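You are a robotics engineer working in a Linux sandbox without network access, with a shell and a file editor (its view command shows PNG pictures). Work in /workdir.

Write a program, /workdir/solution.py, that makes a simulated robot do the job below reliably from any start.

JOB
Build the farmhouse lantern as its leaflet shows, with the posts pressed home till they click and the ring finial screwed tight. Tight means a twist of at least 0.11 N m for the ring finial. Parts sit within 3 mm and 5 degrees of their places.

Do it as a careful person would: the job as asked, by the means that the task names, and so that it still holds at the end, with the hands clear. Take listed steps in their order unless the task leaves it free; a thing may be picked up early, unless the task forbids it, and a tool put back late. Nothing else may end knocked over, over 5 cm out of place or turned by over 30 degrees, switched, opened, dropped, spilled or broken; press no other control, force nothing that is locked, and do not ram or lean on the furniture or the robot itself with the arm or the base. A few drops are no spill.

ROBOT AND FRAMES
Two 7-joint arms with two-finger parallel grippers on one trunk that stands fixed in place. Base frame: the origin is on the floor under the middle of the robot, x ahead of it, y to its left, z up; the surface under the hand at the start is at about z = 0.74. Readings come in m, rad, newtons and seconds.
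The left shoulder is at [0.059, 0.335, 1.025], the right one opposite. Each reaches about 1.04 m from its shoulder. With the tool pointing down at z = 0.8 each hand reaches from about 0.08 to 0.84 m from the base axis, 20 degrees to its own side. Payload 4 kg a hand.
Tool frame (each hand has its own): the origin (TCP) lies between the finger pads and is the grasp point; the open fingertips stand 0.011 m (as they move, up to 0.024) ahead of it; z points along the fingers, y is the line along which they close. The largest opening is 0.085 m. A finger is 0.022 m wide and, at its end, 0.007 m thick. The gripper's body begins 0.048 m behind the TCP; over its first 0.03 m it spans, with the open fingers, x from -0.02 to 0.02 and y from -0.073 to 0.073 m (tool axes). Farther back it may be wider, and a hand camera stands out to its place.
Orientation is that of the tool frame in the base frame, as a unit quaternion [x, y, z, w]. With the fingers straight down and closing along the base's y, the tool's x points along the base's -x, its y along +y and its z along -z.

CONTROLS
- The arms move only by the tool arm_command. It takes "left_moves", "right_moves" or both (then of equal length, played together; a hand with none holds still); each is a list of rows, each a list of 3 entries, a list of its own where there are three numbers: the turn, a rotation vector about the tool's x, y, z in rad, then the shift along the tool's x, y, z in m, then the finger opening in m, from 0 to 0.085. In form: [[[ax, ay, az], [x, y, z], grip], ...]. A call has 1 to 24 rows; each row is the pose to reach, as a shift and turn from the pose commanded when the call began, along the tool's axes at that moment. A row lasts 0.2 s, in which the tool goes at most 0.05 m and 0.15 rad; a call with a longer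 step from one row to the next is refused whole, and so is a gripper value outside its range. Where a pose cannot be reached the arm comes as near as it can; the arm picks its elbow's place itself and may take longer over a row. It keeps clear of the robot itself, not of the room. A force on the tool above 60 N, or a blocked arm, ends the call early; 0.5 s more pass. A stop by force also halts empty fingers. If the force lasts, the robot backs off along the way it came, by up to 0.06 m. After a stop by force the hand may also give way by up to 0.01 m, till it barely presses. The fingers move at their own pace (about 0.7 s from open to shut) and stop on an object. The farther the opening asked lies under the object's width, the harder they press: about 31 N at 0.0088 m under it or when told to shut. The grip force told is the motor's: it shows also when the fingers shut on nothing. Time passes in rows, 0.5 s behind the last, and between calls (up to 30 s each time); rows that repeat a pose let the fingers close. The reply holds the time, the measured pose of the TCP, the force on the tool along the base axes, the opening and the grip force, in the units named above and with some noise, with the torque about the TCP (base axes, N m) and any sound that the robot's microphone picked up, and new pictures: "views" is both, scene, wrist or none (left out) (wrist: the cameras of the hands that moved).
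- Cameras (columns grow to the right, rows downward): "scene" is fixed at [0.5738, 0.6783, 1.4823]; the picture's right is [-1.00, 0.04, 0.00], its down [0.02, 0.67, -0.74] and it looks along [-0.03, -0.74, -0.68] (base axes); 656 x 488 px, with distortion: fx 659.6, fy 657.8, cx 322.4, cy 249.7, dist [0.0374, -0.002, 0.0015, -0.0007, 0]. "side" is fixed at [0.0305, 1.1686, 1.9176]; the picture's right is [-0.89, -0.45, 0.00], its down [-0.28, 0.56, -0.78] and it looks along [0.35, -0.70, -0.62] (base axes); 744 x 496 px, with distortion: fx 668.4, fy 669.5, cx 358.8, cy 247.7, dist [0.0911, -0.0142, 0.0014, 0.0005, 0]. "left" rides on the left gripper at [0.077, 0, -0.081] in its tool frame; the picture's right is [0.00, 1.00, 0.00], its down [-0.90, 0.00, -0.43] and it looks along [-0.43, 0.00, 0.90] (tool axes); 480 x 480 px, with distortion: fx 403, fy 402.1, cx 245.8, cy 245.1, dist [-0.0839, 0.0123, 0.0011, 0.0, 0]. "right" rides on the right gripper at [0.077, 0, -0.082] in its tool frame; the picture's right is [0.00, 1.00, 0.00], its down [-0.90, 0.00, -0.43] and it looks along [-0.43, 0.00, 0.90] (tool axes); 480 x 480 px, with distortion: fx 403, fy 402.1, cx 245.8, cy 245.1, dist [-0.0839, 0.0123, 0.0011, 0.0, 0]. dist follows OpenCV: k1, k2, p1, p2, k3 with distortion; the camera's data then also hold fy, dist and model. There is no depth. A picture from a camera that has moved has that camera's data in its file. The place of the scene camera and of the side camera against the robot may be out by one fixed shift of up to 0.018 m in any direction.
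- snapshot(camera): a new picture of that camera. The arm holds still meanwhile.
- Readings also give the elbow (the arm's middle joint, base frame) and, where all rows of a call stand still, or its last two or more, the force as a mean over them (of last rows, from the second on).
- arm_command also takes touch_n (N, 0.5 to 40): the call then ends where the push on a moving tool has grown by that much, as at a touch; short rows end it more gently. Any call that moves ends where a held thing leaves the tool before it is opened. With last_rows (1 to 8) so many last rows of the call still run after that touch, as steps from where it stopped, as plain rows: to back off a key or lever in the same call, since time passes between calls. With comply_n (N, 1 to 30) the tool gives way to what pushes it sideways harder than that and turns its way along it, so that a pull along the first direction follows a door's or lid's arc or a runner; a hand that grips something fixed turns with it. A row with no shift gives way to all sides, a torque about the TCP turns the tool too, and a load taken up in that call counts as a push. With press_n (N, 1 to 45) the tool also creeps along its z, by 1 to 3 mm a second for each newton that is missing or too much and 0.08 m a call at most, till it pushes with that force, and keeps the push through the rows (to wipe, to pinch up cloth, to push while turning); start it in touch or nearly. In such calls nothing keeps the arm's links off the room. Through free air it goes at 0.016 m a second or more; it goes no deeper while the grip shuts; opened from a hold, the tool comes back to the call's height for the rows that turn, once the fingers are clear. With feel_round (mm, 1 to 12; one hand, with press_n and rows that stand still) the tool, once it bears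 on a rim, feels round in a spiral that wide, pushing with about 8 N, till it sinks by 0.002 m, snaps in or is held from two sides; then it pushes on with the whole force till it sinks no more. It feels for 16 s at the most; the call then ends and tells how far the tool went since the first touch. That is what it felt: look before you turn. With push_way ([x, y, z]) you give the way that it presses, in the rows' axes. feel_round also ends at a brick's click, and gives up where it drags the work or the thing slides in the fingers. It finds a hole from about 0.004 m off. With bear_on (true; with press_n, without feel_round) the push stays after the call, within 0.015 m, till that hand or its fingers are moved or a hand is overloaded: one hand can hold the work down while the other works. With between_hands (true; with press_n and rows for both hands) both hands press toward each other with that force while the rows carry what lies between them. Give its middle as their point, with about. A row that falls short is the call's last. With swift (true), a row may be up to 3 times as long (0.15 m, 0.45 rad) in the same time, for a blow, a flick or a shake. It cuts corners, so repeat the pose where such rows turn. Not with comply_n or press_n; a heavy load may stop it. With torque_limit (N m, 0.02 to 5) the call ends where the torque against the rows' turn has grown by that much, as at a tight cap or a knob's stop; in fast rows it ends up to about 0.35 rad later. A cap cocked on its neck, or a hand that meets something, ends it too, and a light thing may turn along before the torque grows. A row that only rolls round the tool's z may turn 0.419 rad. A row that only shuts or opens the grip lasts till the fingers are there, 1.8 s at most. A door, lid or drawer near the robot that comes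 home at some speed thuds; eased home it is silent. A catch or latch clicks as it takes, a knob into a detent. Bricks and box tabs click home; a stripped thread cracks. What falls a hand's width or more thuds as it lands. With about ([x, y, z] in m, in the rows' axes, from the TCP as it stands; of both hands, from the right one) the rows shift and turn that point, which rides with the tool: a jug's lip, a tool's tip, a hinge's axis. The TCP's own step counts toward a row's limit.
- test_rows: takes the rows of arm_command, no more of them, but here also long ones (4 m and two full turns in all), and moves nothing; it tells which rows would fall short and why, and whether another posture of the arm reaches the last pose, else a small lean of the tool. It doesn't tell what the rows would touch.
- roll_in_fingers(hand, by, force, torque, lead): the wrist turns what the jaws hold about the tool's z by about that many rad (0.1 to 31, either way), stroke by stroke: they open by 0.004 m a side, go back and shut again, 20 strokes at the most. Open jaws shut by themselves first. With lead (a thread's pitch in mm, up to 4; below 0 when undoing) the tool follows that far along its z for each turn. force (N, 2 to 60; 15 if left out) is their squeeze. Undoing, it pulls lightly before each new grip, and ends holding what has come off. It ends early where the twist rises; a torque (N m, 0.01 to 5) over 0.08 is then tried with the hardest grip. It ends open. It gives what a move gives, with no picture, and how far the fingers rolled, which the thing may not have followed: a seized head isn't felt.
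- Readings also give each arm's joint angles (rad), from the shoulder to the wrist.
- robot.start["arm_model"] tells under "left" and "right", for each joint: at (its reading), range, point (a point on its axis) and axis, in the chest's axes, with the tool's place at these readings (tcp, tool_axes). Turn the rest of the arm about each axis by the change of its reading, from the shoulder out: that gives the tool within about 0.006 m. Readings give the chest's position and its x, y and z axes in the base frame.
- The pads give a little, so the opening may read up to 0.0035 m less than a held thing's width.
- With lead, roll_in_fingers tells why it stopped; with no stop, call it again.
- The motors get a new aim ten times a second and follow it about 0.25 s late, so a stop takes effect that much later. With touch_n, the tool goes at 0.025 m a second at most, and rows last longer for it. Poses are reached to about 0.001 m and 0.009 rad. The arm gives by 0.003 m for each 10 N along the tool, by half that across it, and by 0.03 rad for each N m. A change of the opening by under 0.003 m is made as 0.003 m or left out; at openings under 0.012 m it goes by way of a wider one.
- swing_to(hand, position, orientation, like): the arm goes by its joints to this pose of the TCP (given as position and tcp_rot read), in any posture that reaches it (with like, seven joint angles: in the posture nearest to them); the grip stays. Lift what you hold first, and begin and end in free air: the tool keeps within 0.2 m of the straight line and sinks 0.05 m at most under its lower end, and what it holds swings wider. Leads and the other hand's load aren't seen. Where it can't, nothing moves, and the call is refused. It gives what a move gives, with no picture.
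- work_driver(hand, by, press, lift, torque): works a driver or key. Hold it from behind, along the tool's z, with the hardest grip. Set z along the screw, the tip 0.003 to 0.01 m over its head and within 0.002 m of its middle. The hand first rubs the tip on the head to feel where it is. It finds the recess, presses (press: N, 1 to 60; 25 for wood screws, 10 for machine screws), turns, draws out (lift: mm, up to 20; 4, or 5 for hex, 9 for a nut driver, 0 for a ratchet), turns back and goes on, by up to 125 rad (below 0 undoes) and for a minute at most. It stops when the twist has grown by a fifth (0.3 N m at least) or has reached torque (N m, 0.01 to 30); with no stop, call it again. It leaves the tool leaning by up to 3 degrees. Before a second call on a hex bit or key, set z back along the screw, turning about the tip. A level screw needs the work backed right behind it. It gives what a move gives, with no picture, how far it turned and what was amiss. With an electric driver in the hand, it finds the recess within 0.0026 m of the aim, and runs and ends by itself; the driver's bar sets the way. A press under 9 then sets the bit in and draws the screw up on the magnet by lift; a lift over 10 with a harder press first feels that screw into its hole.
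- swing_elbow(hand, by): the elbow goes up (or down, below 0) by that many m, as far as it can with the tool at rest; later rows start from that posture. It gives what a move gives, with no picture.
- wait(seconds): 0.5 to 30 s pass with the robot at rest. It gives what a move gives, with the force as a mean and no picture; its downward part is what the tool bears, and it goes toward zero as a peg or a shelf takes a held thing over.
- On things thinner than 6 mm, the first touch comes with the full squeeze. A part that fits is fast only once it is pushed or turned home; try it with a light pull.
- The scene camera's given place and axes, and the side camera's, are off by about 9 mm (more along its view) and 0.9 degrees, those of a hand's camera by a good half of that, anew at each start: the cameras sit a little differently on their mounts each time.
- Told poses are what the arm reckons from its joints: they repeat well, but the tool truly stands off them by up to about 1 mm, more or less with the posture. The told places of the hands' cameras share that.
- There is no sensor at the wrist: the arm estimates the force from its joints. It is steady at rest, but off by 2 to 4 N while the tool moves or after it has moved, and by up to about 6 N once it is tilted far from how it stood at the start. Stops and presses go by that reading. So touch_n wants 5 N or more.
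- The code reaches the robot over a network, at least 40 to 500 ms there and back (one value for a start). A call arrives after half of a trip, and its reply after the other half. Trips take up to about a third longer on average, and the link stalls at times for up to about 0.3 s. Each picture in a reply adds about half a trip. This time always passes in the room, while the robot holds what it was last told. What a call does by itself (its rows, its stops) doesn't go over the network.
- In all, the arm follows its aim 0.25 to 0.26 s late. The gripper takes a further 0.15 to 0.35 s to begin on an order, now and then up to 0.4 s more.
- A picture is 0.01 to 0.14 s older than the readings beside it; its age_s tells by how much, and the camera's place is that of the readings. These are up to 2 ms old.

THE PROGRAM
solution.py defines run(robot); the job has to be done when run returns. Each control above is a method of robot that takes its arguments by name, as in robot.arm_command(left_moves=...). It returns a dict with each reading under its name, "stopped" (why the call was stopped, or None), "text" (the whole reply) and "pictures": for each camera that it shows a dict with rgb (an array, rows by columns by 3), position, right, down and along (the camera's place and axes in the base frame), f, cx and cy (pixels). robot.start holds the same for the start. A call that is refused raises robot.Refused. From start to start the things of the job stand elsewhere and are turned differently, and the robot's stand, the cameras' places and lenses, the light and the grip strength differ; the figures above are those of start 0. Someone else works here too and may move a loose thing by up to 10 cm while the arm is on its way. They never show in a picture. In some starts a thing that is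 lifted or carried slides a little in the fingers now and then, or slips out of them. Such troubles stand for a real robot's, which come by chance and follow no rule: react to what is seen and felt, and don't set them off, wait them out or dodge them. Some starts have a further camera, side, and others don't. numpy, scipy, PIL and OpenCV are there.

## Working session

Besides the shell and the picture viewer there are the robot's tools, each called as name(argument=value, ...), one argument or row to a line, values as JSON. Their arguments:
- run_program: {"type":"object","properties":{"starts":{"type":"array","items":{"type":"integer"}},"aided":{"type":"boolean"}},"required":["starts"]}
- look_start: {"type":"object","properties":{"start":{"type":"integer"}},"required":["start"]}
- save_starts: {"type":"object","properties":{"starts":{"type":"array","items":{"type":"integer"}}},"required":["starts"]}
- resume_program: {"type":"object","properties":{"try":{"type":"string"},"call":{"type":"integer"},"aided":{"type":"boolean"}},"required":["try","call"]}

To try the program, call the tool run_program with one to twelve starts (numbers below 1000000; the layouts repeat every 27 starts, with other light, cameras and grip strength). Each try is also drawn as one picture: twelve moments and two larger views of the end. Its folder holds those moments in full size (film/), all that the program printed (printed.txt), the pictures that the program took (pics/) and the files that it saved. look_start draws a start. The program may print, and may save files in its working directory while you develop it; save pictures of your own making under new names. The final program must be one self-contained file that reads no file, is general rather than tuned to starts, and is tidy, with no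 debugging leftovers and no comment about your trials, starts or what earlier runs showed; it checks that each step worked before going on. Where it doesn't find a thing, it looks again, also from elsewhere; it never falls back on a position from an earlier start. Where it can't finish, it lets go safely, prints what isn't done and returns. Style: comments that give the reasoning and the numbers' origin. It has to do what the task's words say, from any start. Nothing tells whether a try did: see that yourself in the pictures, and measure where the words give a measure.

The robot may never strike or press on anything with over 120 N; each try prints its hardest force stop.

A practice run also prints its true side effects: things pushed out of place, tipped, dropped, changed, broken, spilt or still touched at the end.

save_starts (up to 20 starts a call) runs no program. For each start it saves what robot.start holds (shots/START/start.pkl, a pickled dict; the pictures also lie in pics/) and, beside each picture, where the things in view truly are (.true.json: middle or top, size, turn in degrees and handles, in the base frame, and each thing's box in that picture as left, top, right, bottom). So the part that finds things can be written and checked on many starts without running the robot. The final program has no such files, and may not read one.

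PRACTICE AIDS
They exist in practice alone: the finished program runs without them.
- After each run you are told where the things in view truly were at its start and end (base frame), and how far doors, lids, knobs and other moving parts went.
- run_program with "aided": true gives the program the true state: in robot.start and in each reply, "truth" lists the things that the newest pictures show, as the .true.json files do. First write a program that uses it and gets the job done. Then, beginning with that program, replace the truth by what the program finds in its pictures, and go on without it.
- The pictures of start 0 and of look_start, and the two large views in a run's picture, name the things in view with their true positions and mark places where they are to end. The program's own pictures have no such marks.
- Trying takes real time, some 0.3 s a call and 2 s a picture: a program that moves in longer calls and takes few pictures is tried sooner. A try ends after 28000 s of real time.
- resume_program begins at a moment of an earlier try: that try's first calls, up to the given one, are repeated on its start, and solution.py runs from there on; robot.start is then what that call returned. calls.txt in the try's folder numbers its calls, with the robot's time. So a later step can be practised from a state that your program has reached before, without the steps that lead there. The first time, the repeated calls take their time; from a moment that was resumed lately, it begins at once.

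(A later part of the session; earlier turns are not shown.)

```bash
cd /workdir; cat src/a_geom.py src/b_view.py
```

```text
import heapq
from functools import cached_property, lru_cache

import cv2
import numpy as np
from scipy.spatial import ConvexHull
from scipy.spatial.transform import Rotation

MM = 0.001
DEG = np.pi / 180
X, Y, Z = np.eye(3)


class Mishap(Exception):
    """A step went wrong in a way that a fresh look and another try may mend."""


# ------------------------------------------------------------------------------------------
# Rigid motions, as 4 x 4 matrices
# ------------------------------------------------------------------------------------------

def norm(v):
    return np.linalg.norm(v, axis=-1)


def unit(v):
    v = np.asarray(v, float)
    return v / np.maximum(norm(v), 1e-12)[..., None]


def pose(axes=None, place=(0, 0, 0)):
    T = np.eye(4)
    if axes is not None:
        T[:3, :3] = axes
    T[:3, 3] = place
    return T


def shift(*by):
    return pose(place=by[0] if len(by) == 1 else by)


def turn(rotation_vector):
    return pose(cv2.Rodrigues(np.asarray(rotation_vector, float))[0])


def turn_about(point, rotation_vector):
    return shift(point) @ turn(rotation_vector) @ shift(-np.asarray(point))


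def inv(T):
    return pose(T[:3, :3].T, -T[:3, :3].T @ T[:3, 3])


def apply(T, points):
    return np.asarray(points, float) @ T[:3, :3].T + T[:3, 3]


def rotvec(T):
    return Rotation.from_matrix(T[:3, :3]).as_rotvec()


def to_six(T):
    return np.r_[rotvec(T), T[:3, 3]]


def from_six(v):
    return shift(v[3:]) @ turn(v[:3])


def apart(A, B):
    """The distance and the angle between two poses."""
    return norm(A[:3, 3] - B[:3, 3]), norm(rotvec(inv(A) @ B))


def between(A, B, share):
    return A @ from_six(to_six(inv(A) @ B) * share)


def angle_between(a, b):
    return float(np.arctan2(norm(np.cross(a, b)), np.dot(a, b)))


def swing(a, b):
    """The shortest turn that takes direction a to direction b."""
    axis = np.cross(a, b)
    if norm(axis) < 1e-9:
        axis = np.cross(a, X if abs(unit(a)[0]) < 0.9 else Y)
    return turn(unit(axis) * angle_between(a, b))


def wrap(angle, period=2 * np.pi):
    return (angle + period / 2) % period - period / 2


def heading(v):
    return np.arctan2(v[..., 1], v[..., 0])


def level(angle):
    """The horizontal unit vector with this heading."""
    return np.array([np.cos(angle), np.sin(angle), 0.0])


def upright(place, yaw=0.0):
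    return shift(place) @ turn(Z * yaw)


def raised(T, by):
    return shift(0, 0, by) @ T


def backed(T, by):
    """A tool pose, drawn back along its fingers."""
    return T @ shift(0, 0, -by)


def tilt_of(T):
    return angle_between(T[:3, 2], Z)


def yaw_of(T):
    return heading((swing(T[:3, 2], Z) @ T)[:3, 0])


# ------------------------------------------------------------------------------------------
# Shapes: sampled edges (to compare with pictures) and convex solids (to hide and to hit)
# ------------------------------------------------------------------------------------------

def rectangle(half_x, half_y, z, x=0.0, y=0.0):
    return np.array([[x + a * half_x, y + b * half_y, z] for a, b in ((1, -1), (1, 1), (-1, 1), (-1, -1))])


def circle(radius, z, x=0.0, y=0.0, count=None):
    count = count or (48 if radius > 15 else 16)
    a = np.arange(count) * 2 * np.pi / count
    return np.c_[x + radius * np.cos(a), y + radius * np.sin(a), np.full(count, float(z))]


def box(half_x, half_y, low, high, x=0.0, y=0.0):
    return np.vstack([rectangle(half_x, half_y, low, x, y), rectangle(half_x, half_y, high, x, y)])


class Solid:
    """The convex hull of some points (mm), kept as planes (m): normals @ p <= offsets inside."""

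    def __init__(self, *points):
        points = np.vstack(points) * MM
        hull = ConvexHull(points)
        planes = np.unique(np.round(hull.equations, 6), axis=0)
        self.corners, self.triangles = points[hull.vertices], points[hull.simplices]
        self.normals, self.offsets = planes[:, :3], -planes[:, 3]
        self.middle = self.corners.mean(0)
        self.radius = norm(self.corners - self.middle).max()

    @cached_property
    def points(self):
        """Its middle and points along its edges. Of two solids that overlap, one has some in the other."""
        spacing = max(3 * MM, self.radius / 12)
        a, b = self.triangles.reshape(-1, 3), np.roll(self.triangles, 1, 1).reshape(-1, 3)
        shares = np.linspace(0, 1, int(2 * self.radius / spacing) + 2)[:, None, None]
        points = (a + shares * (b - a)).reshape(-1, 3)
        return np.vstack([self.middle, self.corners, points[np.unique(np.round(points / spacing), axis=0, return_index=True)[1]]])

    def distance(self, points):
        """Below zero inside; outside never more than the true distance."""
        return (points @ self.normals.T - self.offsets).max(-1)

    def hides(self, eye, points, grow):
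        """Which points lie behind this solid, grown by a margin, as seen from the eye."""
        rays = points - eye
        lengths = norm(rays)
        towards = self.middle - eye
        near = towards @ towards - np.maximum(rays @ towards / lengths, 0) ** 2 < (self.radius + 2 * abs(grow)) ** 2
        hidden = np.zeros(len(points), bool)
        if near.any():
            rate = rays[near] @ self.normals.T
            room = self.offsets + grow - self.normals @ eye
            at = room / np.where(np.abs(rate) < 1e-12, 1e-12, rate)
            enter = np.where(rate < 0, at, 0.0).max(1)
            leave = np.where(rate >= 0, at, np.inf).min(1)
            hidden[near] = (enter < leave) & (enter < 1 - 3 * max(grow, 0) / lengths[near])
        return hidden


class Shape:
    """Built from measures in mm. Every edge sample knows the normals of its two faces, which
    tell from any side whether it is an outline, a crease or hidden. Of what is added while
    dark is set only the outline counts, since black faces barely differ. A leafy shape is
    matched to the green in a picture, smoothed over the size of its leaves."""

    SPACING = 2.0

    def __init__(self, dark=False, leaves=0.0):
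        self.dark, self.leaves = dark, leaves * MM
        self.solids = []
        self.samples = np.zeros((0, 14))  # place, direction, two normals, sharp, dark

    @cached_property
    def corners(self):
        return np.vstack([solid.corners for solid in self.solids])

    @cached_property
    def middle(self):
        return (self.corners.min(0) + self.corners.max(0)) / 2

    def edge(self, a, b, face, other_face, sharp=True):
        a, b = np.asarray(a, float), np.asarray(b, float)
        count = max(1, round(norm(b - a) / self.SPACING))
        points = a + (np.arange(count)[:, None] + 0.5) / count * (b - a)
        rest = np.r_[unit(b - a), unit(face), unit(other_face), sharp and not self.dark, self.dark]
        self.samples = np.vstack([self.samples, np.c_[points * MM, np.tile(rest, (count, 1))]])

    def solid(self, *corners):
        self.solids.append(Solid(*corners))

    def loft(self, low, high, draw="low high sides", hole=False, solid=True, below=None, above=None):
        """The wall between two loops that run anticlockwise. below and above are the loops that
        the surface goes on to, where it doesn't end in a flat cap."""
        def walls(a, b):
            return unit(np.cross(np.roll(a + b, -1, 0) - a - b, b - a)) * (-1 if hole else 1)

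        axis = unit(np.cross(low - low.mean(0), np.roll(low, -1, 0) - low.mean(0)).sum(0))
        wall = walls(low, high)
        under = np.tile(-axis, (len(low), 1)) if below is None else walls(below, low)
        over = np.tile(axis, (len(low), 1)) if above is None else walls(high, above)
        for i in range(len(low)):
            j = (i + 1) % len(low)
            if "low" in draw:
                self.edge(low[i], low[j], wall[i], under[i])
            if "high" in draw:
                self.edge(high[i], high[j], wall[i], over[i])
            if "sides" in draw:
                self.edge(low[j], high[j], wall[i], wall[j], sharp=wall[i] @ wall[j] < 0.85)
        if solid and not hole:
            step = max(1, len(low) // 24)
            self.solid(low[::step], high[::step])

    def torus(self, radius, tube, where, count):
        """A ring round the z axis of where (whose place is in mm). Leaves stand off by a quarter of their size."""
        def surface(tube, many):
            return [apply(where, circle(radius + tube * np.cos(a), tube * np.sin(a), count=count))
                    for a in np.linspace(0, 2 * np.pi, many, endpoint=False)]

        loops = surface(tube + self.leaves / MM / 4, 24)
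        for k, loop in enumerate(loops):
            ahead = np.roll(loop, -1, 0) - loop
            faces = unit(np.cross(ahead, loop - loops[k - 1])), unit(np.cross(ahead, loops[(k + 1) % 24] - loop))
            rows = np.c_[(loop + ahead / 2) * MM, unit(ahead), faces[0], faces[1], np.zeros(count), np.full(count, self.dark)]
            self.samples = np.vstack([self.samples, rows])
        step = count // 12
        for i in range(0, count, step):
            self.solid(*[loop[[i, (i + step) % count]] for loop in surface(tube, 8)])


class Body:
    """Solids at a pose, and how much further off than usual the hands keep from them."""

    def __init__(self, solids, T, padding=0.0):
        self.solids, self.T, self.padding = solids, T, padding


class Room:
    """Bodies, made ready for asking how near something comes to them."""

    def __init__(self, bodies):
        self.items = [(solid, inv(body.T), body.padding) for body in bodies for solid in body.solids]
        self.normals = np.vstack([solid.normals @ back[:3, :3] for solid, back, _ in self.items])
        self.offsets = np.concatenate([solid.offsets - solid.normals @ back[:3, 3] + padding for solid, back, padding in self.items])
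        self.firsts = np.cumsum([0] + [len(solid.offsets) for solid, _, _ in self.items[:-1]])

    def distances(self, points):
        return np.maximum.reduceat(points @ self.normals.T - self.offsets, self.firsts, axis=1)

    def gap(self, solids, T, enough):
        """The least distance of these solids from the room, or enough if it is more."""
        rough = self.distances(apply(T, [s.middle for s in solids])) - np.array([[s.radius] for s in solids])
        least = enough
        for i, k in sorted(np.argwhere(rough < enough), key=lambda pair: rough[tuple(pair)]):
            if rough[i, k] >= least or least < 0:
                break
            other, back, padding = self.items[k]
            M = back @ T
            close = min(other.distance(apply(M, solids[i].points)).min(), solids[i].distance(apply(inv(M), other.points)).min())
            least = min(least, max(close - padding, rough[i, k]))
        return least


# ------------------------------------------------------------------------------------------
# Pictures, and fitting shapes to their edges
# ------------------------------------------------------------------------------------------

class Unknown:
    """A pose to be estimated, with its prior spread about and along its own axes."""

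    def __init__(self, T, turn_sigma, shift_sigma):
        self.T = self.prior = np.array(T, float)
        self.sigma = np.r_[np.broadcast_to(turn_sigma, 3), np.broadcast_to(shift_sigma, 3)]


class Inverse:
    """The inverse of an Unknown, as a link in a chain of poses."""

    def __init__(self, of):
        self.of = of

    @property
    def T(self):
        return inv(self.of.T)


def product(chain):
    T = np.eye(4)
    for link in chain:
        T = T @ (link if isinstance(link, np.ndarray) else link.T)
    return T


def backwards(chain):
    return [inv(k) if isinstance(k, np.ndarray) else k.of if isinstance(k, Inverse) else Inverse(k) for k in chain[::-1]]


def slopes(chain, points, gains, unknowns):
    """How gains . (chain @ points) changes with small turns and shifts of the unknowns."""
    rows = np.zeros((len(points), 6 * len(unknowns)))
    for k, link in enumerate(chain):
        inverted = isinstance(link, Inverse)
        for column, unknown in enumerate(unknowns):
            if unknown is (link.of if inverted else link):
                cut = k if inverted else k + 1
                local = gains @ product(chain[:cut])[:3, :3]
                moved = np.c_[np.cross(apply(product(chain[cut:]), points), local), local]
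                rows[:, 6 * column:6 * column + 6] += -moved if inverted else moved
    return rows


def sample(image, pixels):
    """Bilinear look-up for any array of pixel places."""
    flat = pixels.reshape(-1, 2).astype(np.float32)
    padded = np.pad(flat, ((0, -len(flat) % 1024), (0, 0))).reshape(-1, 1024, 2)
    values = cv2.remap(image, padded, None, cv2.INTER_LINEAR, borderMode=cv2.BORDER_REPLICATE)
    return values.reshape((-1,) + image.shape[2:])[:len(flat)].reshape(pixels.shape[:-1] + image.shape[2:])


class View:
    """One picture. chain is the camera's pose as a product of known and unknown poses; screens
    are the bodies of the robot as they stood when it was taken."""

    def __init__(self, picture, chain, screens=()):
        self.picture, self.chain, self.screens = picture, list(chain), list(screens)
        self.focal = np.array([picture["f"], picture.get("fy", picture["f"])])
        self.centre = np.array([picture["cx"], picture["cy"]])
        self.dist = np.asarray(picture.get("dist", np.zeros(5)), float)
        self.size = np.array(picture["rgb"].shape[1::-1])

    @cached_property
    def image(self):
        return cv2.GaussianBlur(self.picture["rgb"].astype(np.float32), (0, 0), 0.6)

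    @cached_property
    def colours(self):
        return colours(self.image)

    @property
    def T(self):
        return product(self.chain)

    def pixels(self, points):
        """Camera frame to pixels, by OpenCV's lens model. What is behind or far aside lands far out."""
        p = np.clip(points[..., :2] / np.maximum(points[..., 2:], 1e-3), -1.5, 1.5)
        x, y = p[..., 0], p[..., 1]
        k1, k2, p1, p2, k3 = self.dist
        r2 = x * x + y * y
        radial = 1 + r2 * (k1 + r2 * (k2 + r2 * k3))
        bent = np.stack([x * radial + 2 * p1 * x * y + p2 * (r2 + 2 * x * x),
                         y * radial + p1 * (r2 + 2 * y * y) + 2 * p2 * x * y], -1)
        return bent * self.focal + self.centre

    def project(self, points):
        return self.pixels(apply(inv(self.T), points))

    def inside(self, pixels, border=3):
        return ((pixels > border) & (pixels < self.size - 1 - border)).all(-1)

    def on_plane(self, pixels, z):
        """The points at height z that these pixels look at."""
        K = np.array([[self.focal[0], 0, self.centre[0]], [0, self.focal[1], self.centre[1]], [0, 0, 1]])
        flat = cv2.undistortPoints(np.asarray(pixels, float).reshape(-1, 1, 2), K, self.dist)[:, 0]
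        T = self.T
        rays = np.c_[flat, np.ones(len(flat))] @ T[:3, :3].T
        return T[:3, 3] + rays * ((z - T[2, 3]) / np.minimum(rays[:, 2], -1e-3))[:, None]

    def hidden(self, points, bodies):
        """Which of these points (base frame) lie behind the robot or one of the bodies."""
        eye = self.T[:3, 3]
        hidden = np.zeros(len(points), bool)
        for body in self.screens + list(bodies):
            back = inv(body.T)
            local, lens = apply(back, points), apply(back, eye)
            for solid in body.solids:
                if solid.distance(lens) > 3 * MM:
                    hidden |= solid.hides(lens, local, 0.8 * MM)
        return hidden


class Sight:
    """One shape in one view. chain leads from the shape's frame to the camera's; others are
    the bodies that may stand in front of it."""

    FAINT = 2.5  # grey levels per pixel; the grain alone gives up to about 2

    def __init__(self, view, shape, chain, others=()):
        self.view, self.shape, self.chain, self.others = view, shape, chain, others
        self.grain = max(1.0, shape.leaves * view.focal[0] / max(product(chain)[2, 3], 0.05))   # pixels that count as one
        self.choose()

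    @cached_property
    def image(self):
        if not self.shape.leaves:
            return self.view.image
        return cv2.GaussianBlur(40 * (1 - self.view.colours["green"]), (0, 0), 0.4 * self.grain)[..., None]

    def choose(self):
        """Keep the edge samples that can be seen from the camera."""
        M = product(self.chain)
        eye = inv(M)[:3, 3]
        s = self.shape.samples
        towards = unit(eye - s[:, :3])
        first, second = (s[:, 6:9] * towards).sum(1), (s[:, 9:12] * towards).sum(1)
        # A crease beside a face that is seen nearly edge-on merges with that face's far edge.
        keep = ((first > 0) != (second > 0)) | ((s[:, 12] > 0) & (np.minimum(first, second) > 0.08))
        s = s[keep & (np.abs((s[:, 3:6] * towards).sum(1)) < 0.998)]
        s = s[self.view.inside(self.view.pixels(apply(M, s[:, :3])))]
        if len(s):
            for solid in self.shape.solids:
                s = s[~solid.hides(eye, s[:, :3], -0.25 * MM)]
            s = s[~self.view.hidden(apply(self.view.T @ M, s[:, :3]), self.others)]
        self.samples = s

    def lay_out(self):
        """Pixels of the samples, their outward normals in the picture, and how many pixels a
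        sample moves along that normal for a step in the camera's frame."""
        M, s = product(self.chain), self.samples
        points = apply(M, s[:, :3])
        self.at = self.view.pixels(points)
        slope = np.stack([self.view.pixels(points + 1e-5 * axis) - self.at for axis in np.eye(3)], -1) / 1e-5
        along = np.einsum("nij,nj->ni", slope, s[:, 3:6] @ M[:3, :3].T)
        normal = unit(along[:, ::-1] * [1, -1])
        gain = np.einsum("ni,nij->nj", normal, slope)
        sign = np.where((gain * ((s[:, 6:9] + s[:, 9:12]) @ M[:3, :3].T)).sum(1) < 0, -1.0, 1.0)[:, None]
        self.normal, self.gain = normal * sign * self.grain, gain * sign / self.grain
        # Samples closer than two pixels tell the same thing, so they share one vote.
        self.vote = np.minimum(norm(along) * self.shape.SPACING * MM / (2 * self.grain), 1.0)

    def measure(self, reach):
        """For each sample, how far along its normal the picture's edge lies, and how clear that is."""
        self.lay_out()
        steps = np.arange(-reach - 1.5, reach + 1.6, 0.5)
        line = self.at[:, None] + steps[:, None] * self.normal[:, None]
        beside = (self.normal[:, ::-1] * [1, -1])[:, None]
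        profile = sum(sample(self.image, line + k * beside) for k in (-1, 0, 1)) / 3
        change = profile[:, 2:] - profile[:, :-2]
        strength = np.sqrt((change ** 2).mean(-1))
        strength[(self.samples[:, 13:] > 0) & (change.sum(-1) < 0)] = 0
        before, here, after = strength[:, :-2], strength[:, 1:-1], strength[:, 2:]
        peak = (here >= before) & (here > after) & (here > self.FAINT)
        offset = steps[2:-2] + 0.25 * (before - after) / np.minimum(before - 2 * here + after, -1e-6) * peak
        merit = peak * np.sqrt(here) * np.exp(-0.5 * (offset / (0.7 * reach)) ** 2)
        best = np.arange(len(merit)), merit.argmax(1)
        self.offset = offset[best]
        self.clear = np.where(merit[best] > 0, np.clip(here[best] / 12, 0, 1), 0.0)

    def matched(self, within):
        """The votes of the samples that lie on an edge, and the votes of all that should show."""
        if not len(self.samples):
            return 0.0, 0.0
        self.measure(within + 1)
        return float(self.vote @ ((np.abs(self.offset) < within) & (self.clear > 0.25))), float(self.vote.sum())


def agreement(sights, within=1.2):
    """The share of the expected edges that the pictures show; a mere glimpse counts for little."""
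    hits, total = np.sum([(0.0, 0.0)] + [sight.matched(within) for sight in sights], 0)
    return hits / (total + 8)


def unknowns_of(sights):
    links = [link.of if isinstance(link, Inverse) else link for sight in sights for link in sight.chain]
    return list({id(link): link for link in links if isinstance(link, Unknown)}.values())


def fit(sights, reaches=(8, 6, 4, 3, 2, 2, 1.5)):
    """Move the unknown poses till the shapes' edges lie on the pictures' edges: robust least
    squares, with the search narrowing from round to round. One edge is found to about 0.15 px,
    but its samples all err alike; counting 1 px for each keeps the priors at their due weight."""
    unknowns = unknowns_of(sights)
    prior = np.concatenate([u.sigma for u in unknowns]) ** -2
    for number, reach in enumerate(reaches):
        if number in (2, 5):
            for sight in sights:
                sight.choose()
        seen = [sight for sight in sights if len(sight.samples)]
        if not seen:
            return
        for sight in seen:
            sight.measure(reach)
        J = np.vstack([slopes(sight.chain, sight.samples[:, :3], sight.gain, unknowns) for sight in seen])
        offsets = np.concatenate([sight.offset for sight in seen])
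        weights = np.concatenate([sight.clear * sight.vote for sight in seen])
        away = np.concatenate([to_six(inv(u.prior) @ u.T) for u in unknowns])
        step = np.zeros(len(prior))
        for scale in (0.8, 0.5, 0.3, 0.25):
            robust = weights / (1 + ((offsets - J @ step) / (scale * reach)) ** 2) ** 2
            step = np.linalg.solve(J.T @ (J * robust[:, None]) + np.diag(prior), J.T @ (robust * offsets) - prior * away)
        for k, u in enumerate(unknowns):
            u.T = u.T @ from_six(step[6 * k:6 * k + 6])


def doubt(sights, chain, points):
    """How well these sights can tell points at the end of chain (worst sigma; z counts by half)."""
    unknowns = unknowns_of(sights)
    H = np.diag(np.concatenate([u.sigma for u in unknowns]) ** -2)
    for sight in sights:
        if len(sight.samples):
            sight.lay_out()
            J = slopes(sight.chain, sight.samples[:, :3], sight.gain, unknowns)
            H += J.T @ (J * sight.vote[:, None])
    J = slopes(chain, np.repeat(points, 3, 0), np.tile([X, Y, Z / 2], (len(points), 1)), unknowns)
    return float(np.sqrt(np.diag(J @ np.linalg.solve(H, J.T)).max()))
```

```bash
cd /workdir; cat src/c_parts.py src/d_arm.py
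```

```text
# ------------------------------------------------------------------------------------------
# The kit. All measures are in mm, taken from close pictures of the parts and from the jaws.
# ------------------------------------------------------------------------------------------

PITCH = 52.0          # sockets, dowels and panels lie this far from the lantern's axis
POST_LENGTH = 130.0   # from shoulder to top, without tenon and dowel
CHIMNEY_TOP = 65.3    # above the roof's lip
STUD_TOP = 83.0
CORNERS = [(a * PITCH, b * PITCH) for a in (1, -1) for b in (1, -1)]


def base_shape():
    """Origin: the middle of the top face."""
    s = Shape()
    s.loft(rectangle(68, 68, -24), rectangle(68, 68, 0), "high")
    s.loft(circle(27.8, -12), circle(27.8, 0), "high", hole=True)
    for x, y in CORNERS:
        s.loft(rectangle(6.4, 6.4, -12, x, y), rectangle(6.4, 6.4, 0, x, y), "high", hole=True)
    return s


def holder_shape():
    s = Shape(dark=True)
    s.loft(circle(27, 0), circle(27, 26))
    s.dark = False
    s.loft(circle(24, 4), circle(24, 26), "high", hole=True)
    return s


def wreath_shape():
    s = Shape(dark=True, leaves=4)
    s.torus(37, 8, shift(0, 0, 8), 96)
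    return s


def candle_shape():
    s = Shape()
    s.loft(circle(23.4, 0), circle(23.4, 78))
    return s


def post_shape():
    """Origin: the shoulder over the tenon. Each side has a groove 7.2 wide and 4 deep."""
    s = Shape()
    side = np.array([[10, -10, 0], [10, -3.6, 0], [6, -3.6, 0], [6, 3.6, 0], [10, 3.6, 0]])
    loop = np.vstack([apply(turn(Z * k * np.pi / 2), side) for k in range(4)])
    s.loft(loop, loop + Z * POST_LENGTH, solid=False)
    for x, y, _ in rectangle(6.8, 6.8, 0):
        s.solid(box(3.2, 3.2, 0, POST_LENGTH, x, y))
    s.solid(box(6, 6, 0, POST_LENGTH))
    s.loft(rectangle(5.5, 5.5, -11), rectangle(6, 6, 0), "low sides")
    s.loft(circle(4, POST_LENGTH), circle(4, POST_LENGTH + 8), "sides")
    s.solid(circle(4, POST_LENGTH + 8, count=8), circle(2.5, POST_LENGTH + 11, count=8))
    return s


def panel_shape():
    """Origin: the middle of the lower edge; x is across. Bars 10 x 6, diagonals 7 x 4."""
    s = Shape(dark=True)
    outline = np.array([(0, -43.5, 0), (0, 43.5, 0), (0, 45.5, 2), (0, 45.5, 129), (0, -45.5, 129), (0, -45.5, 2)])
    s.loft(outline - 3 * X, outline + 3 * X, solid=False)
    for sign in (1, -1):
        for window in ([(-31.3, -54.5), (31.3, -54.5), (0, -6.4)], [(35.5, -48.1), (35.5, 48.1), (4.2, 0)]):
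            loop = np.array([(0, sign * y, 64.5 + sign * z) for y, z in window])
            for i, half in enumerate((3, 2, 2)):
                a, b = loop[i], loop[(i + 1) % 3]
                for face in (X, -X):
                    s.edge(a + half * face, b + half * face, np.cross(X, b - a), face)
        s.solid(box(3, 5, 2, 129, 0, sign * 40.5))
        s.solid(box(3, 43.5, 59.5 + sign * 59.5, 69.5 + sign * 59.5))
        s.solid([(x, sign * y, 64.5 + y * 54.5 / 35.5 + z) for x in (2, -2) for y in (35.5, -35.5) for z in (6.4, -6.4)])
    return s


def frame_shape():
    s = Shape()
    s.loft(rectangle(68, 68, 0), rectangle(68, 68, 12), solid=False)
    s.loft(rectangle(40, 40, 0), rectangle(40, 40, 12), "high", hole=True)
    for x, y in CORNERS:
        s.loft(circle(4.55, 0, x, y), circle(4.55, 12, x, y), "high", hole=True)
    for side in (54, -54):
        s.solid(box(68, 14, 0, 12, 0, side))
        s.solid(box(14, 68, 0, 12, side, 0))
    return s


def roof_shape():
    """Origin: the middle of the lip's underside."""
    s = Shape(dark=True)
    eave, verge, neck = rectangle(56, 56, 8), rectangle(56, 56, 11.5), rectangle(16, 16, 42)
    s.loft(rectangle(38.7, 38.7, 0), rectangle(38.7, 38.7, 8), "low sides")
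    s.loft(eave, verge, "low sides", above=neck)
    s.loft(verge, neck, "low sides", below=eave)
    s.loft(neck, rectangle(16, 16, CHIMNEY_TOP), "high sides")
    s.dark = False
    s.loft(circle(3, CHIMNEY_TOP), circle(3, STUD_TOP - 1), "sides")
    return s


def disc_shape():
    s = Shape()
    s.loft(circle(25, 1), circle(25, 8.5), above=circle(23.5, 10))
    s.loft(circle(25, 8.5), circle(23.5, 10), "high", below=circle(25, 1))
    s.loft(circle(3.5, 0), circle(3.5, 10), "high", hole=True)
    return s


def finial_shape():
    """Origin: the middle of the foot's underside; the ring lies in the x-z plane."""
    s = Shape(dark=True)
    s.torus(18, 3.3, shift(0, 0, 32.3) @ turn(X * np.pi / 2), 48)
    s.loft(circle(11, 0, count=24), circle(8, 13.5, count=24))
    return s


def fingertip(opening):
    """How far the fingertips stand ahead of the TCP: they swing on links 57 mm long."""
    return (24 - 57 + np.sqrt(57 ** 2 - (opening / MM / 2 - 6) ** 2)) * MM


class Grasp:
    """T is the tool's pose in the part's frame; cost is how much less sure it is than the best."""

    def __init__(self, T, width, cost):
        self.T, self.width, self.cost = T, width, cost


def pinch(point, closing, width, bites, leans, approach=-Z, cost=0.0):
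    """Grasps that shut along closing on a point, with the fingertips so far beyond it (the first
    of the bites is best), and the hand leaning about that line by these degrees, either way."""
    grasps = []
    for way in (closing, -closing):
        square = pose(np.c_[np.cross(way, approach), way, approach], np.array(point) * MM)
        for lean in sorted({sign * lean for lean in leans for sign in (1, -1)}):
            for rank, bite in enumerate(bites):
                T = square @ turn(Y * lean * DEG) @ shift(0, 0, bite * MM - fingertip(width * MM))
                grasps.append(Grasp(T, width * MM, cost + 0.5 * rank + (lean / 25) ** 2))
    return grasps


class Kind:
    """What is known of one sort of part beforehand.
    turns:   how many turns about its z leave it the same (0: it is round)
    rests:   the directions in it that can point down when it lies still, the proper one first
    grasps:  those in which it can be set into the lantern
    lifts:   further grasps, for when it has fallen over
    entry:   how far above its seat it first meets the lantern
    feet:    the points that meet the lantern first
    early:   how far above its seat the way straight down ends
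    play:    how far it can sit off the middle of its seat"""

    def __init__(self, name, shape, colour, turns, rests, grasps=(), lifts=(), entry=0.0, feet=((0, 0, 0),), early=0.0, play=0.5):
        self.name, self.shape, self.colour, self.turns = name, shape, colour, turns
        self.grasps, self.lifts = list(grasps), list(lifts) + list(grasps)
        self.rests = [swing(unit(down), -Z) for down in rests]
        self.entry, self.feet, self.early, self.play = entry * MM, np.array(feet) * MM, early * MM, play * MM
        self.spins = np.array([turn(Z * 2 * np.pi * k / (turns or 24)) for k in range(turns or 24)])

    def nearest(self, T, like):
        """The pose that puts the part where T does, turned about its axis to be most like another."""
        yaw = yaw_of(inv(T) @ like)
        return T @ turn(Z * (yaw - wrap(yaw, 2 * np.pi / self.turns) if self.turns else yaw))


SLIGHT, STEEP = (0, 7, 14, 22), (0, 7, 14, 22, 30, 40, 50)

BASE = Kind("base", base_shape(), "white", 4, [-Z])
HOLDER = Kind("candle holder", holder_shape(), "black", 0, [-Z, X],
              pinch((0, 0, 21), Y, 54, (5, 3), SLIGHT),
              pinch((0, 0, 13), Y, 54, (8,), STEEP, X) + pinch((0, 0, 5), Y, 54, (4,), STEEP, Z),
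              entry=12, play=0.8)
# The finger inside the wreath meets the holder's rim, so the wreath drops the last 12.5 mm.
WREATH = Kind("wreath", wreath_shape(), "green", 0, [-Z],
              pinch((0, 37, 8), Y, 18, (4, 2.5), SLIGHT), entry=16, early=12.5, play=3)
CANDLE = Kind("candle", candle_shape(), "white", 0, [-Z, X],
              pinch((0, 0, 58), Y, 46.7, (16, 10), STEEP),
              pinch((0, 0, 14), Y, 46.7, (10,), SLIGHT, X) + pinch((0, 0, 45), Y, 46.7, (10,), STEEP, X),
              entry=22.5)
POST = Kind("post", post_shape(), "white", 4, [-Z, X],
            pinch((0, 0, 110), Y, 20, (18,), STEEP),
            pinch((0, 0, 45), Y, 20, (7, 4), SLIGHT, X) + pinch((0, 0, 20), Y, 20, (6, 3), SLIGHT, X, cost=1),
            entry=11, feet=[(0, 0, -11)], play=0.3)
PANEL = Kind("panel", panel_shape(), "black", 2, [-Z, X],
             pinch((0, 0, 122), X, 6, (14,), STEEP),
             pinch((0, 0, 5), Z, 10, (2,), (0,), X, cost=1) + pinch((0, 40.5, 55), Y, 10, (2,), (0,), X)
             + pinch((0, -40.5, 55), Y, 10, (2,), (0,), X),
             entry=POST_LENGTH, feet=[(0, 43, 0), (0, -43, 0)])
FRAME = Kind("top frame", frame_shape(), "white", 4, [-Z],
             pinch((0, 54, 7), Y, 28, (3.5, 1.5, 0), SLIGHT + (30,)),
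             entry=11, feet=[(x, y, 0) for x, y in CORNERS])
ROOF = Kind("roof", roof_shape(), "black", 4, [-Z, (0.8, 0, 0.6)],
            pinch((0, 0, 56), Y, 32, (8, 5), STEEP + (65, 80, 95)),
            entry=8, feet=rectangle(38, 38, 0), play=1.2)
DISC = Kind("disc", disc_shape(), "white", 0, [-Z],
            pinch((0, 0, 5), Y, 50, (5, 3, 1.5), SLIGHT), entry=STUD_TOP - CHIMNEY_TOP)
# The finial is held square on, so that a roll of the wrist turns it. Its thread is 6 turns of 1 mm.
FINIAL = Kind("ring finial", finial_shape(), "black", 2, [-Z, (0, 1, 0.155)],
              pinch((0, 0, 32.3), Y, 6.6, (17,), (0,)),
              pinch((0, 0, 32.3), X, 42.6, (4, 2.5, 1), SLIGHT + (30, 38, 45), Y),
              entry=STUD_TOP - CHIMNEY_TOP - 10, early=6.3)


# ------------------------------------------------------------------------------------------
# The arms
# ------------------------------------------------------------------------------------------

WIDE_OPEN = 0.085


@lru_cache(maxsize=None)
def finger_solids(opening_mm):
    """Both fingers with their links, pads first, in the tool's frame (from side views of a hand)."""
    half, tip = opening_mm / 2, fingertip(opening_mm * MM) / MM
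    knuckle, heel = (half + 7.5, tip - 44.5), (half + 25.5, tip - 51)
    crank = np.array([56.9, -65.2]) + np.array([5.2, -24.4]) * opening_mm / 85

    def link(half_x, side, *joints):
        return Solid([(x, side * (y + dy), z + dz) for x in (half_x, -half_x) for y, z in joints
                      for dy, dz, _ in circle(6, 0, count=6)])

    solids = [Solid(box(11, 3.5, tip - 37.5, tip, 0, side * (half + 3.5))) for side in (1, -1)]
    for side in (1, -1):
        solids += [Solid(box(10.5, 3, tip - 40, tip - 6, 0, side * (half + 10))), link(14, side, knuckle, heel),
                   link(19.5, side, knuckle, (13.2, -77.5)), link(14, side, heel, crank), link(19.5, side, crank, (30, -84))]
    return solids


PALM = [Solid(box(20, 22, -60, -48), box(20, 42, -96, -75)),
        Solid(circle(39, -250, count=12), circle(39, -95, count=12)),
        Solid(box(15, 23, -117, -78, -40)),
        Solid([(x, y, z) for y in (15, -15) for x, z in ((37, -125), (37, -112), (64, -90), (89, -79), (100, -101), (75, -115))]),
        Solid(box(26, 47, -163, -134, 56))]


ROLLING_HAND = [Solid(circle(108, -170, count=16), circle(108, -75, count=16), circle(50, 25, count=16))]


def hand_solids(opening):
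    return finger_solids(int(round(opening / MM))) + PALM


def tool_pose(place, yaw, lean):
    """Fingers down, the camera on the side that yaw points to, the fingers tipped that way by lean."""
    return upright(place, yaw) @ turn(X * np.pi) @ turn(Y * lean)


class Arm:
    """The geometry of one arm: a ball joint at the shoulder, an elbow and a ball joint at the
    wrist. The real one has offsets of some mm, which is near enough to choose postures by."""

    GIRTH = 0.05
    SWIVELS = np.array([0, 25, -20]) * DEG   # the elbow, outward from straight above

    def __init__(self, start, name):
        model = start["arm_model"][name]
        joints = np.array(model["point"] + [model["tcp"]])
        self.side = 1 if name == "left" else -1
        self.shoulder = np.array(start["chest position"]) + [joints[0, 0], joints[0, 1], joints[1, 2]]
        self.upper, self.fore, self.wrist = norm(np.diff(joints[1::2], axis=0))
        # The last 6 mm of the full stretch take the elbow through 15 degrees; it lags there.
        self.reach = self.upper + self.fore - 0.007
        self.limits = np.array(model["range"])[:, 1]
        self.signs = np.array([-1, 1, 1, 1, 1, 1, 1] if name == "left" else [1, 1, -1, 1, -1, 1, -1])
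        self.links = [[Solid(circle(self.GIRTH / MM, -40, count=8), circle(self.GIRTH / MM, length / MM + 40, count=8))]
                      for length in (self.upper, self.fore, 0.03)]
        # Out of the other hand's way, and above all that can stand on the table.
        self.parked = self.postures(tool_pose((0.36, self.side * 0.41, 1.1), self.side * 15 * DEG, 10 * DEG)[None, None])[0][0, 0]

    def forward(self, joints):
        """For rows of joint angles: the places of shoulder, elbow and wrist, and the tool's pose."""
        t = np.atleast_2d(joints) * self.signs
        upper = Rotation.from_euler("ZY", t[:, :2])
        fore = upper * Rotation.from_euler("ZY", t[:, 2:4])
        hand = fore * Rotation.from_euler("ZYZ", t[:, 4:] + [0, 0, np.pi])
        elbow = self.shoulder + upper.apply(Z) * self.upper
        wrist = elbow + fore.apply(Z) * self.fore
        tools = np.tile(np.eye(4), (len(t), 1, 1))
        tools[:, :3, :3], tools[:, :3, 3] = hand.as_matrix(), wrist + hand.apply(Z) * self.wrist
        return np.stack([np.broadcast_to(self.shoulder, elbow.shape), elbow, wrist], 1), tools

    def backward(self, tools, swivel, flip):
        """Joint angles for tool poses, and how far the wrist is from the shoulder."""
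        span = tools[:, :3, 3] - tools[:, :3, 2] * self.wrist - self.shoulder
        stretch, along = norm(span), unit(span)
        ahead = np.minimum((self.upper ** 2 - self.fore ** 2 + stretch ** 2) / (2 * stretch), self.upper - 1e-5)[:, None]
        above = unit(Z - along * along[:, 2:])
        outward = np.cross(above, along) * self.side
        elbow = ahead * along + np.sqrt(self.upper ** 2 - ahead ** 2) * (np.cos(swivel) * above + np.sin(swivel) * outward)
        back = np.where((elbow[:, :2] * along[:, :2]).sum(1) < 0, -1, 1)
        first = np.c_[heading(elbow * back[:, None]), back * np.arccos(unit(elbow)[:, 2])]
        upper = Rotation.from_euler("ZY", first)
        f = upper.inv().apply(unit(span - elbow))
        second = np.c_[heading(f), np.arccos(np.clip(f[:, 2], -1, 1))]
        M = (upper * Rotation.from_euler("ZY", second)).inv().as_matrix() @ tools[:, :3, :3]
        third = np.c_[heading(M[:, :, 2] * flip), flip * np.arccos(np.clip(M[:, 2, 2], -1, 1)),
                      np.arctan2(-flip * M[:, 2, 1], flip * M[:, 2, 0])]
        return np.c_[first, second, third] * self.signs, stretch

    def strain(self, joints, stretch):
        """How awkward postures are. Near a joint's end, at full stretch and where two axes line
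        up, straight moves make the elbow wander off or fall short."""
        q = np.abs(joints)
        cost = ((q[:, 2] / 1.2) ** 2 + (q[:, 4] / 1.8) ** 2 + (q[:, 6] / 2.1) ** 4 + (q[:, 5] / 1.9) ** 8
                + 3 * np.exp(-(q[:, 5] / 0.3) ** 2) + 0.7 * np.exp(-(q[:, 1] / 0.15) ** 2)
                + (np.maximum(stretch - self.reach + 0.04, 0) / 0.028) ** 2)
        return np.where((q > self.limits - 0.12).any(1) | (stretch > self.reach + 1e-4), np.inf, cost)

    def postures(self, tools):
        """For rows of tool poses that lie on a short way each: the least awkward joint angles that
        follow the way, and their strain (inf: out of reach)."""
        count, stops = tools.shape[:2]
        ways = [self.backward(tools.reshape(-1, 4, 4), swivel, flip) for swivel in self.SWIVELS for flip in (1, -1)]
        joints = np.array([way[0] for way in ways]).reshape(-1, count, stops, 7)
        costs = np.array([self.strain(*way) for way in ways]).reshape(-1, count, stops).max(2)
        costs = np.where(np.ptp(joints, axis=2).max(2) < 1, costs, np.inf) + np.repeat(np.abs(self.SWIVELS), 2)[:, None]
        best = costs.argmin(0), np.arange(count)
        return joints[best], costs[best]

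    def following(self, tool, joints):
        """The joint angles that a straight move from this posture to a pose nearby ends in, or None."""
        (shoulder, elbow, wrist), = self.forward(joints)[0]
        along = unit(wrist - shoulder)
        above = unit(Z - along * along[2])
        swivel = np.arctan2((elbow - shoulder) @ np.cross(above, along) * self.side, (elbow - shoulder) @ above)
        ways = [self.backward(tool[None], swivel, flip) for flip in (1, -1)]
        q, stretch = min(ways, key=lambda way: norm(way[0][0] - joints))
        return q[0] if np.isfinite(self.strain(q, stretch)[0]) and np.abs(q[0] - joints).max() < 1.2 else None

    def eased(self, tools, pivots, most):
        """Tool poses, leant about points toward the shoulder as far as the arm's reach asks for."""
        wrists = tools[..., :3, 3] - tools[..., :3, 2] * self.wrist
        span = wrists - self.shoulder
        axis = np.cross(span, wrists - pivots)
        lean = np.clip(1.08 * (norm(span) - self.reach + 0.5 * MM) * norm(span) / np.maximum(norm(axis), 1e-6), 0, most)
        R = Rotation.from_rotvec((unit(axis) * lean[..., None]).reshape(-1, 3)).as_matrix().reshape(tools.shape[:-2] + (3, 3))
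        leant = tools.copy()
        leant[..., :3, 3] -= pivots
        leant[..., :3, :] = R @ leant[..., :3, :]
        leant[..., :3, 3] += pivots
        return leant

    def balls(self, places, tool):
        """Centres of balls that fill the arm from above the shoulder to the hand."""
        stops = np.vstack([places, backed(tool, self.wrist - 0.06)[:3, 3]])
        return np.vstack([np.linspace(a, b, n) for a, b, n in zip(stops, stops[1:], (9, 7, 2))])[2:]

    def limbs(self, joints, tool, opening, padding=0.0):
        """The bodies of the arm and the hand in a posture."""
        stops = np.vstack([self.forward(joints)[0][0], tool[:3, 3]])
        return [Body(hand_solids(opening), tool, padding)] + [
            Body(link, shift(a) @ swing(Z, b - a), padding) for link, a, b in zip(self.links, stops, stops[1:])]


class Robot:
    """The line to the robot: the newest readings, and what the microphone has picked up."""

    def __init__(self, robot):
        self.robot, self.readings, self.clicks = robot, robot.start, 0
        self.hands = Hand(self, "left"), Hand(self, "right")

    def call(self, control, **arguments):
        try:
            reply = getattr(self.robot, control)(**arguments)
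        except self.robot.Refused as refusal:
            raise Mishap(f"{control} was refused: {refusal}") from refusal
        if "left_position" in reply:
            self.readings = reply
        heard = [line for line in reply["text"].splitlines() if line.startswith("heard")]
        self.clicks += any("snap" in line or "click" in line for line in heard)
        return reply


class Hand(Arm):
    """One arm as it stands, with its camera, and the ways to move it."""

    def __init__(self, line, name):
        start = line.readings
        super().__init__(start, name)
        self.line, self.name = line, name
        self.order = WIDE_OPEN
        self.load = None
        self.lens = start["pictures"][name]
        self.told_mount = inv(self.T) @ camera_pose(self.lens)
        self.mount = self.told_mount
        self.note_aim(None)

    def reading(self, what):
        return np.array(self.line.readings[f"{self.name}_{what}"])

    @property
    def T(self):
        return pose(Rotation.from_quat(self.reading("tcp_rot")).as_matrix(), self.reading("position"))

    @property
    def joints(self):
        return self.reading("joint angles")

    @property
    def opening(self):
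        return float(self.reading("opening"))

    @property
    def other(self):
        return next(hand for hand in self.line.hands if hand is not self)

    def bodies(self, padding=0.0):
        return self.limbs(self.joints, self.T, self.opening, padding)

    def view(self, picture):
        """The camera's axes are told to one more decimal than the tool's, so they give the turn."""
        tool = pose(camera_pose(picture)[:3, :3] @ self.told_mount[:3, :3].T, self.T[:3, 3])
        view = View(picture, [tool, self.mount], [Body(finger_solids(int(round(self.opening / MM))), tool)] + self.other.bodies())
        view.hand = self
        return view

    def aimed(self, target, distance, yaw, lean):
        """The tool pose from which the camera looks straight at a point."""
        T = tool_pose((0, 0, 0), yaw, lean)
        return shift(target - apply(T @ self.mount, distance * Z)) @ T

    def look(self):
        return self.view(self.line.call("snapshot", camera=self.name)["pictures"][self.name])

    def outcome(self, reply):
        """True if the move ended at the touch or the twist that was asked for; other stops raise."""
        stopped = reply["stopped"] or ""
        if stopped and "asked" not in stopped:
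            raise Mishap(stopped)
        if self.load and self.opening < self.load.width - 4.5 * MM:
            raise Mishap(f"the {self.load.kind.name} has slipped out")
        return bool(stopped)

    def play(self, poses, **options):
        """Go through these poses, one a row. True if that ended at a touch or a twist asked for."""
        for first in range(0, len(poses), 24):
            these = poses[first:first + 24]
            steps = [to_six(inv(self.aim) @ T) for T in these]
            rows = [[step[:3].tolist(), step[3:].tolist(), self.order] for step in steps]
            reply = self.line.call("arm_command", **{f"{self.name}_moves": rows}, **options)
            self.note_aim(None if reply["stopped"] or "press_n" in options else these[-1], norm(steps[-1][3:]) > 1 * MM)
            if self.outcome(reply):
                return True
        return False

    def note_aim(self, asked, moved=True):
        """Rows count from the commanded pose, which isn't told. The joints move in steps of 0.1
        degrees, so each move lands about 0.4 mm off it by chance. Undoing the last such error
        would only add it to the next; the mean over several moves tells the commanded pose."""
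        distance, angle = (np.inf, np.inf) if asked is None else apart(asked, self.T)
        if distance > 2 * MM or angle > 0.6 * DEG:
            self.aim, self.landings = self.T, 1
        else:
            self.landings = min(self.landings + moved, 6)
            self.aim = between(asked, self.T, moved / self.landings)

    def glide(self, *stops, step=0.02, turn_step=0.08, **options):
        """Straight lines through these poses, so far and so much round in each row."""
        poses = [self.aim]
        for stop in stops:
            start = poses[-1]
            distance, angle = apart(start, stop)
            count = max(1, int(np.ceil(max(distance / step, angle / turn_step))))
            poses += [between(start, stop, (k + 1) / count) for k in range(count)]
        return self.play(poses[1:], **options)

    @property
    def rolled(self):
        """How far the wrist stands from its middle, turning about the fingers."""
        return self.joints[6] * self.signs[6]

    def roll(self, angle, step, **options):
        count = int(np.ceil(abs(angle) / step - 1e-6))
        return self.play([self.aim @ turn(Z * angle * (k + 1) / count) for k in range(count)], **options)

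    def press(self, force, rows=6):
        """Push straight down. The push stays until the hand is moved."""
        self.play([self.aim] * rows, press_n=force, push_way=(-self.T[2, :3]).tolist())

    def grip(self, opening):
        if abs(opening - self.order) > 1e-4:
            self.order = float(np.clip(opening, 0.0, WIDE_OPEN))
            self.play([self.aim])

    def swing_to(self, T, joints):
        quaternion = Rotation.from_matrix(T[:3, :3]).as_quat()
        reply = self.line.call("swing_to", hand=self.name, position=T[:3, 3].tolist(), orientation=quaternion.tolist(), like=joints.tolist())
        self.note_aim(None)
        self.outcome(reply)


def camera_pose(picture):
    u, _, v = np.linalg.svd(np.c_[picture["right"], picture["down"], picture["along"]])
    return pose(u @ v, picture["position"])
```

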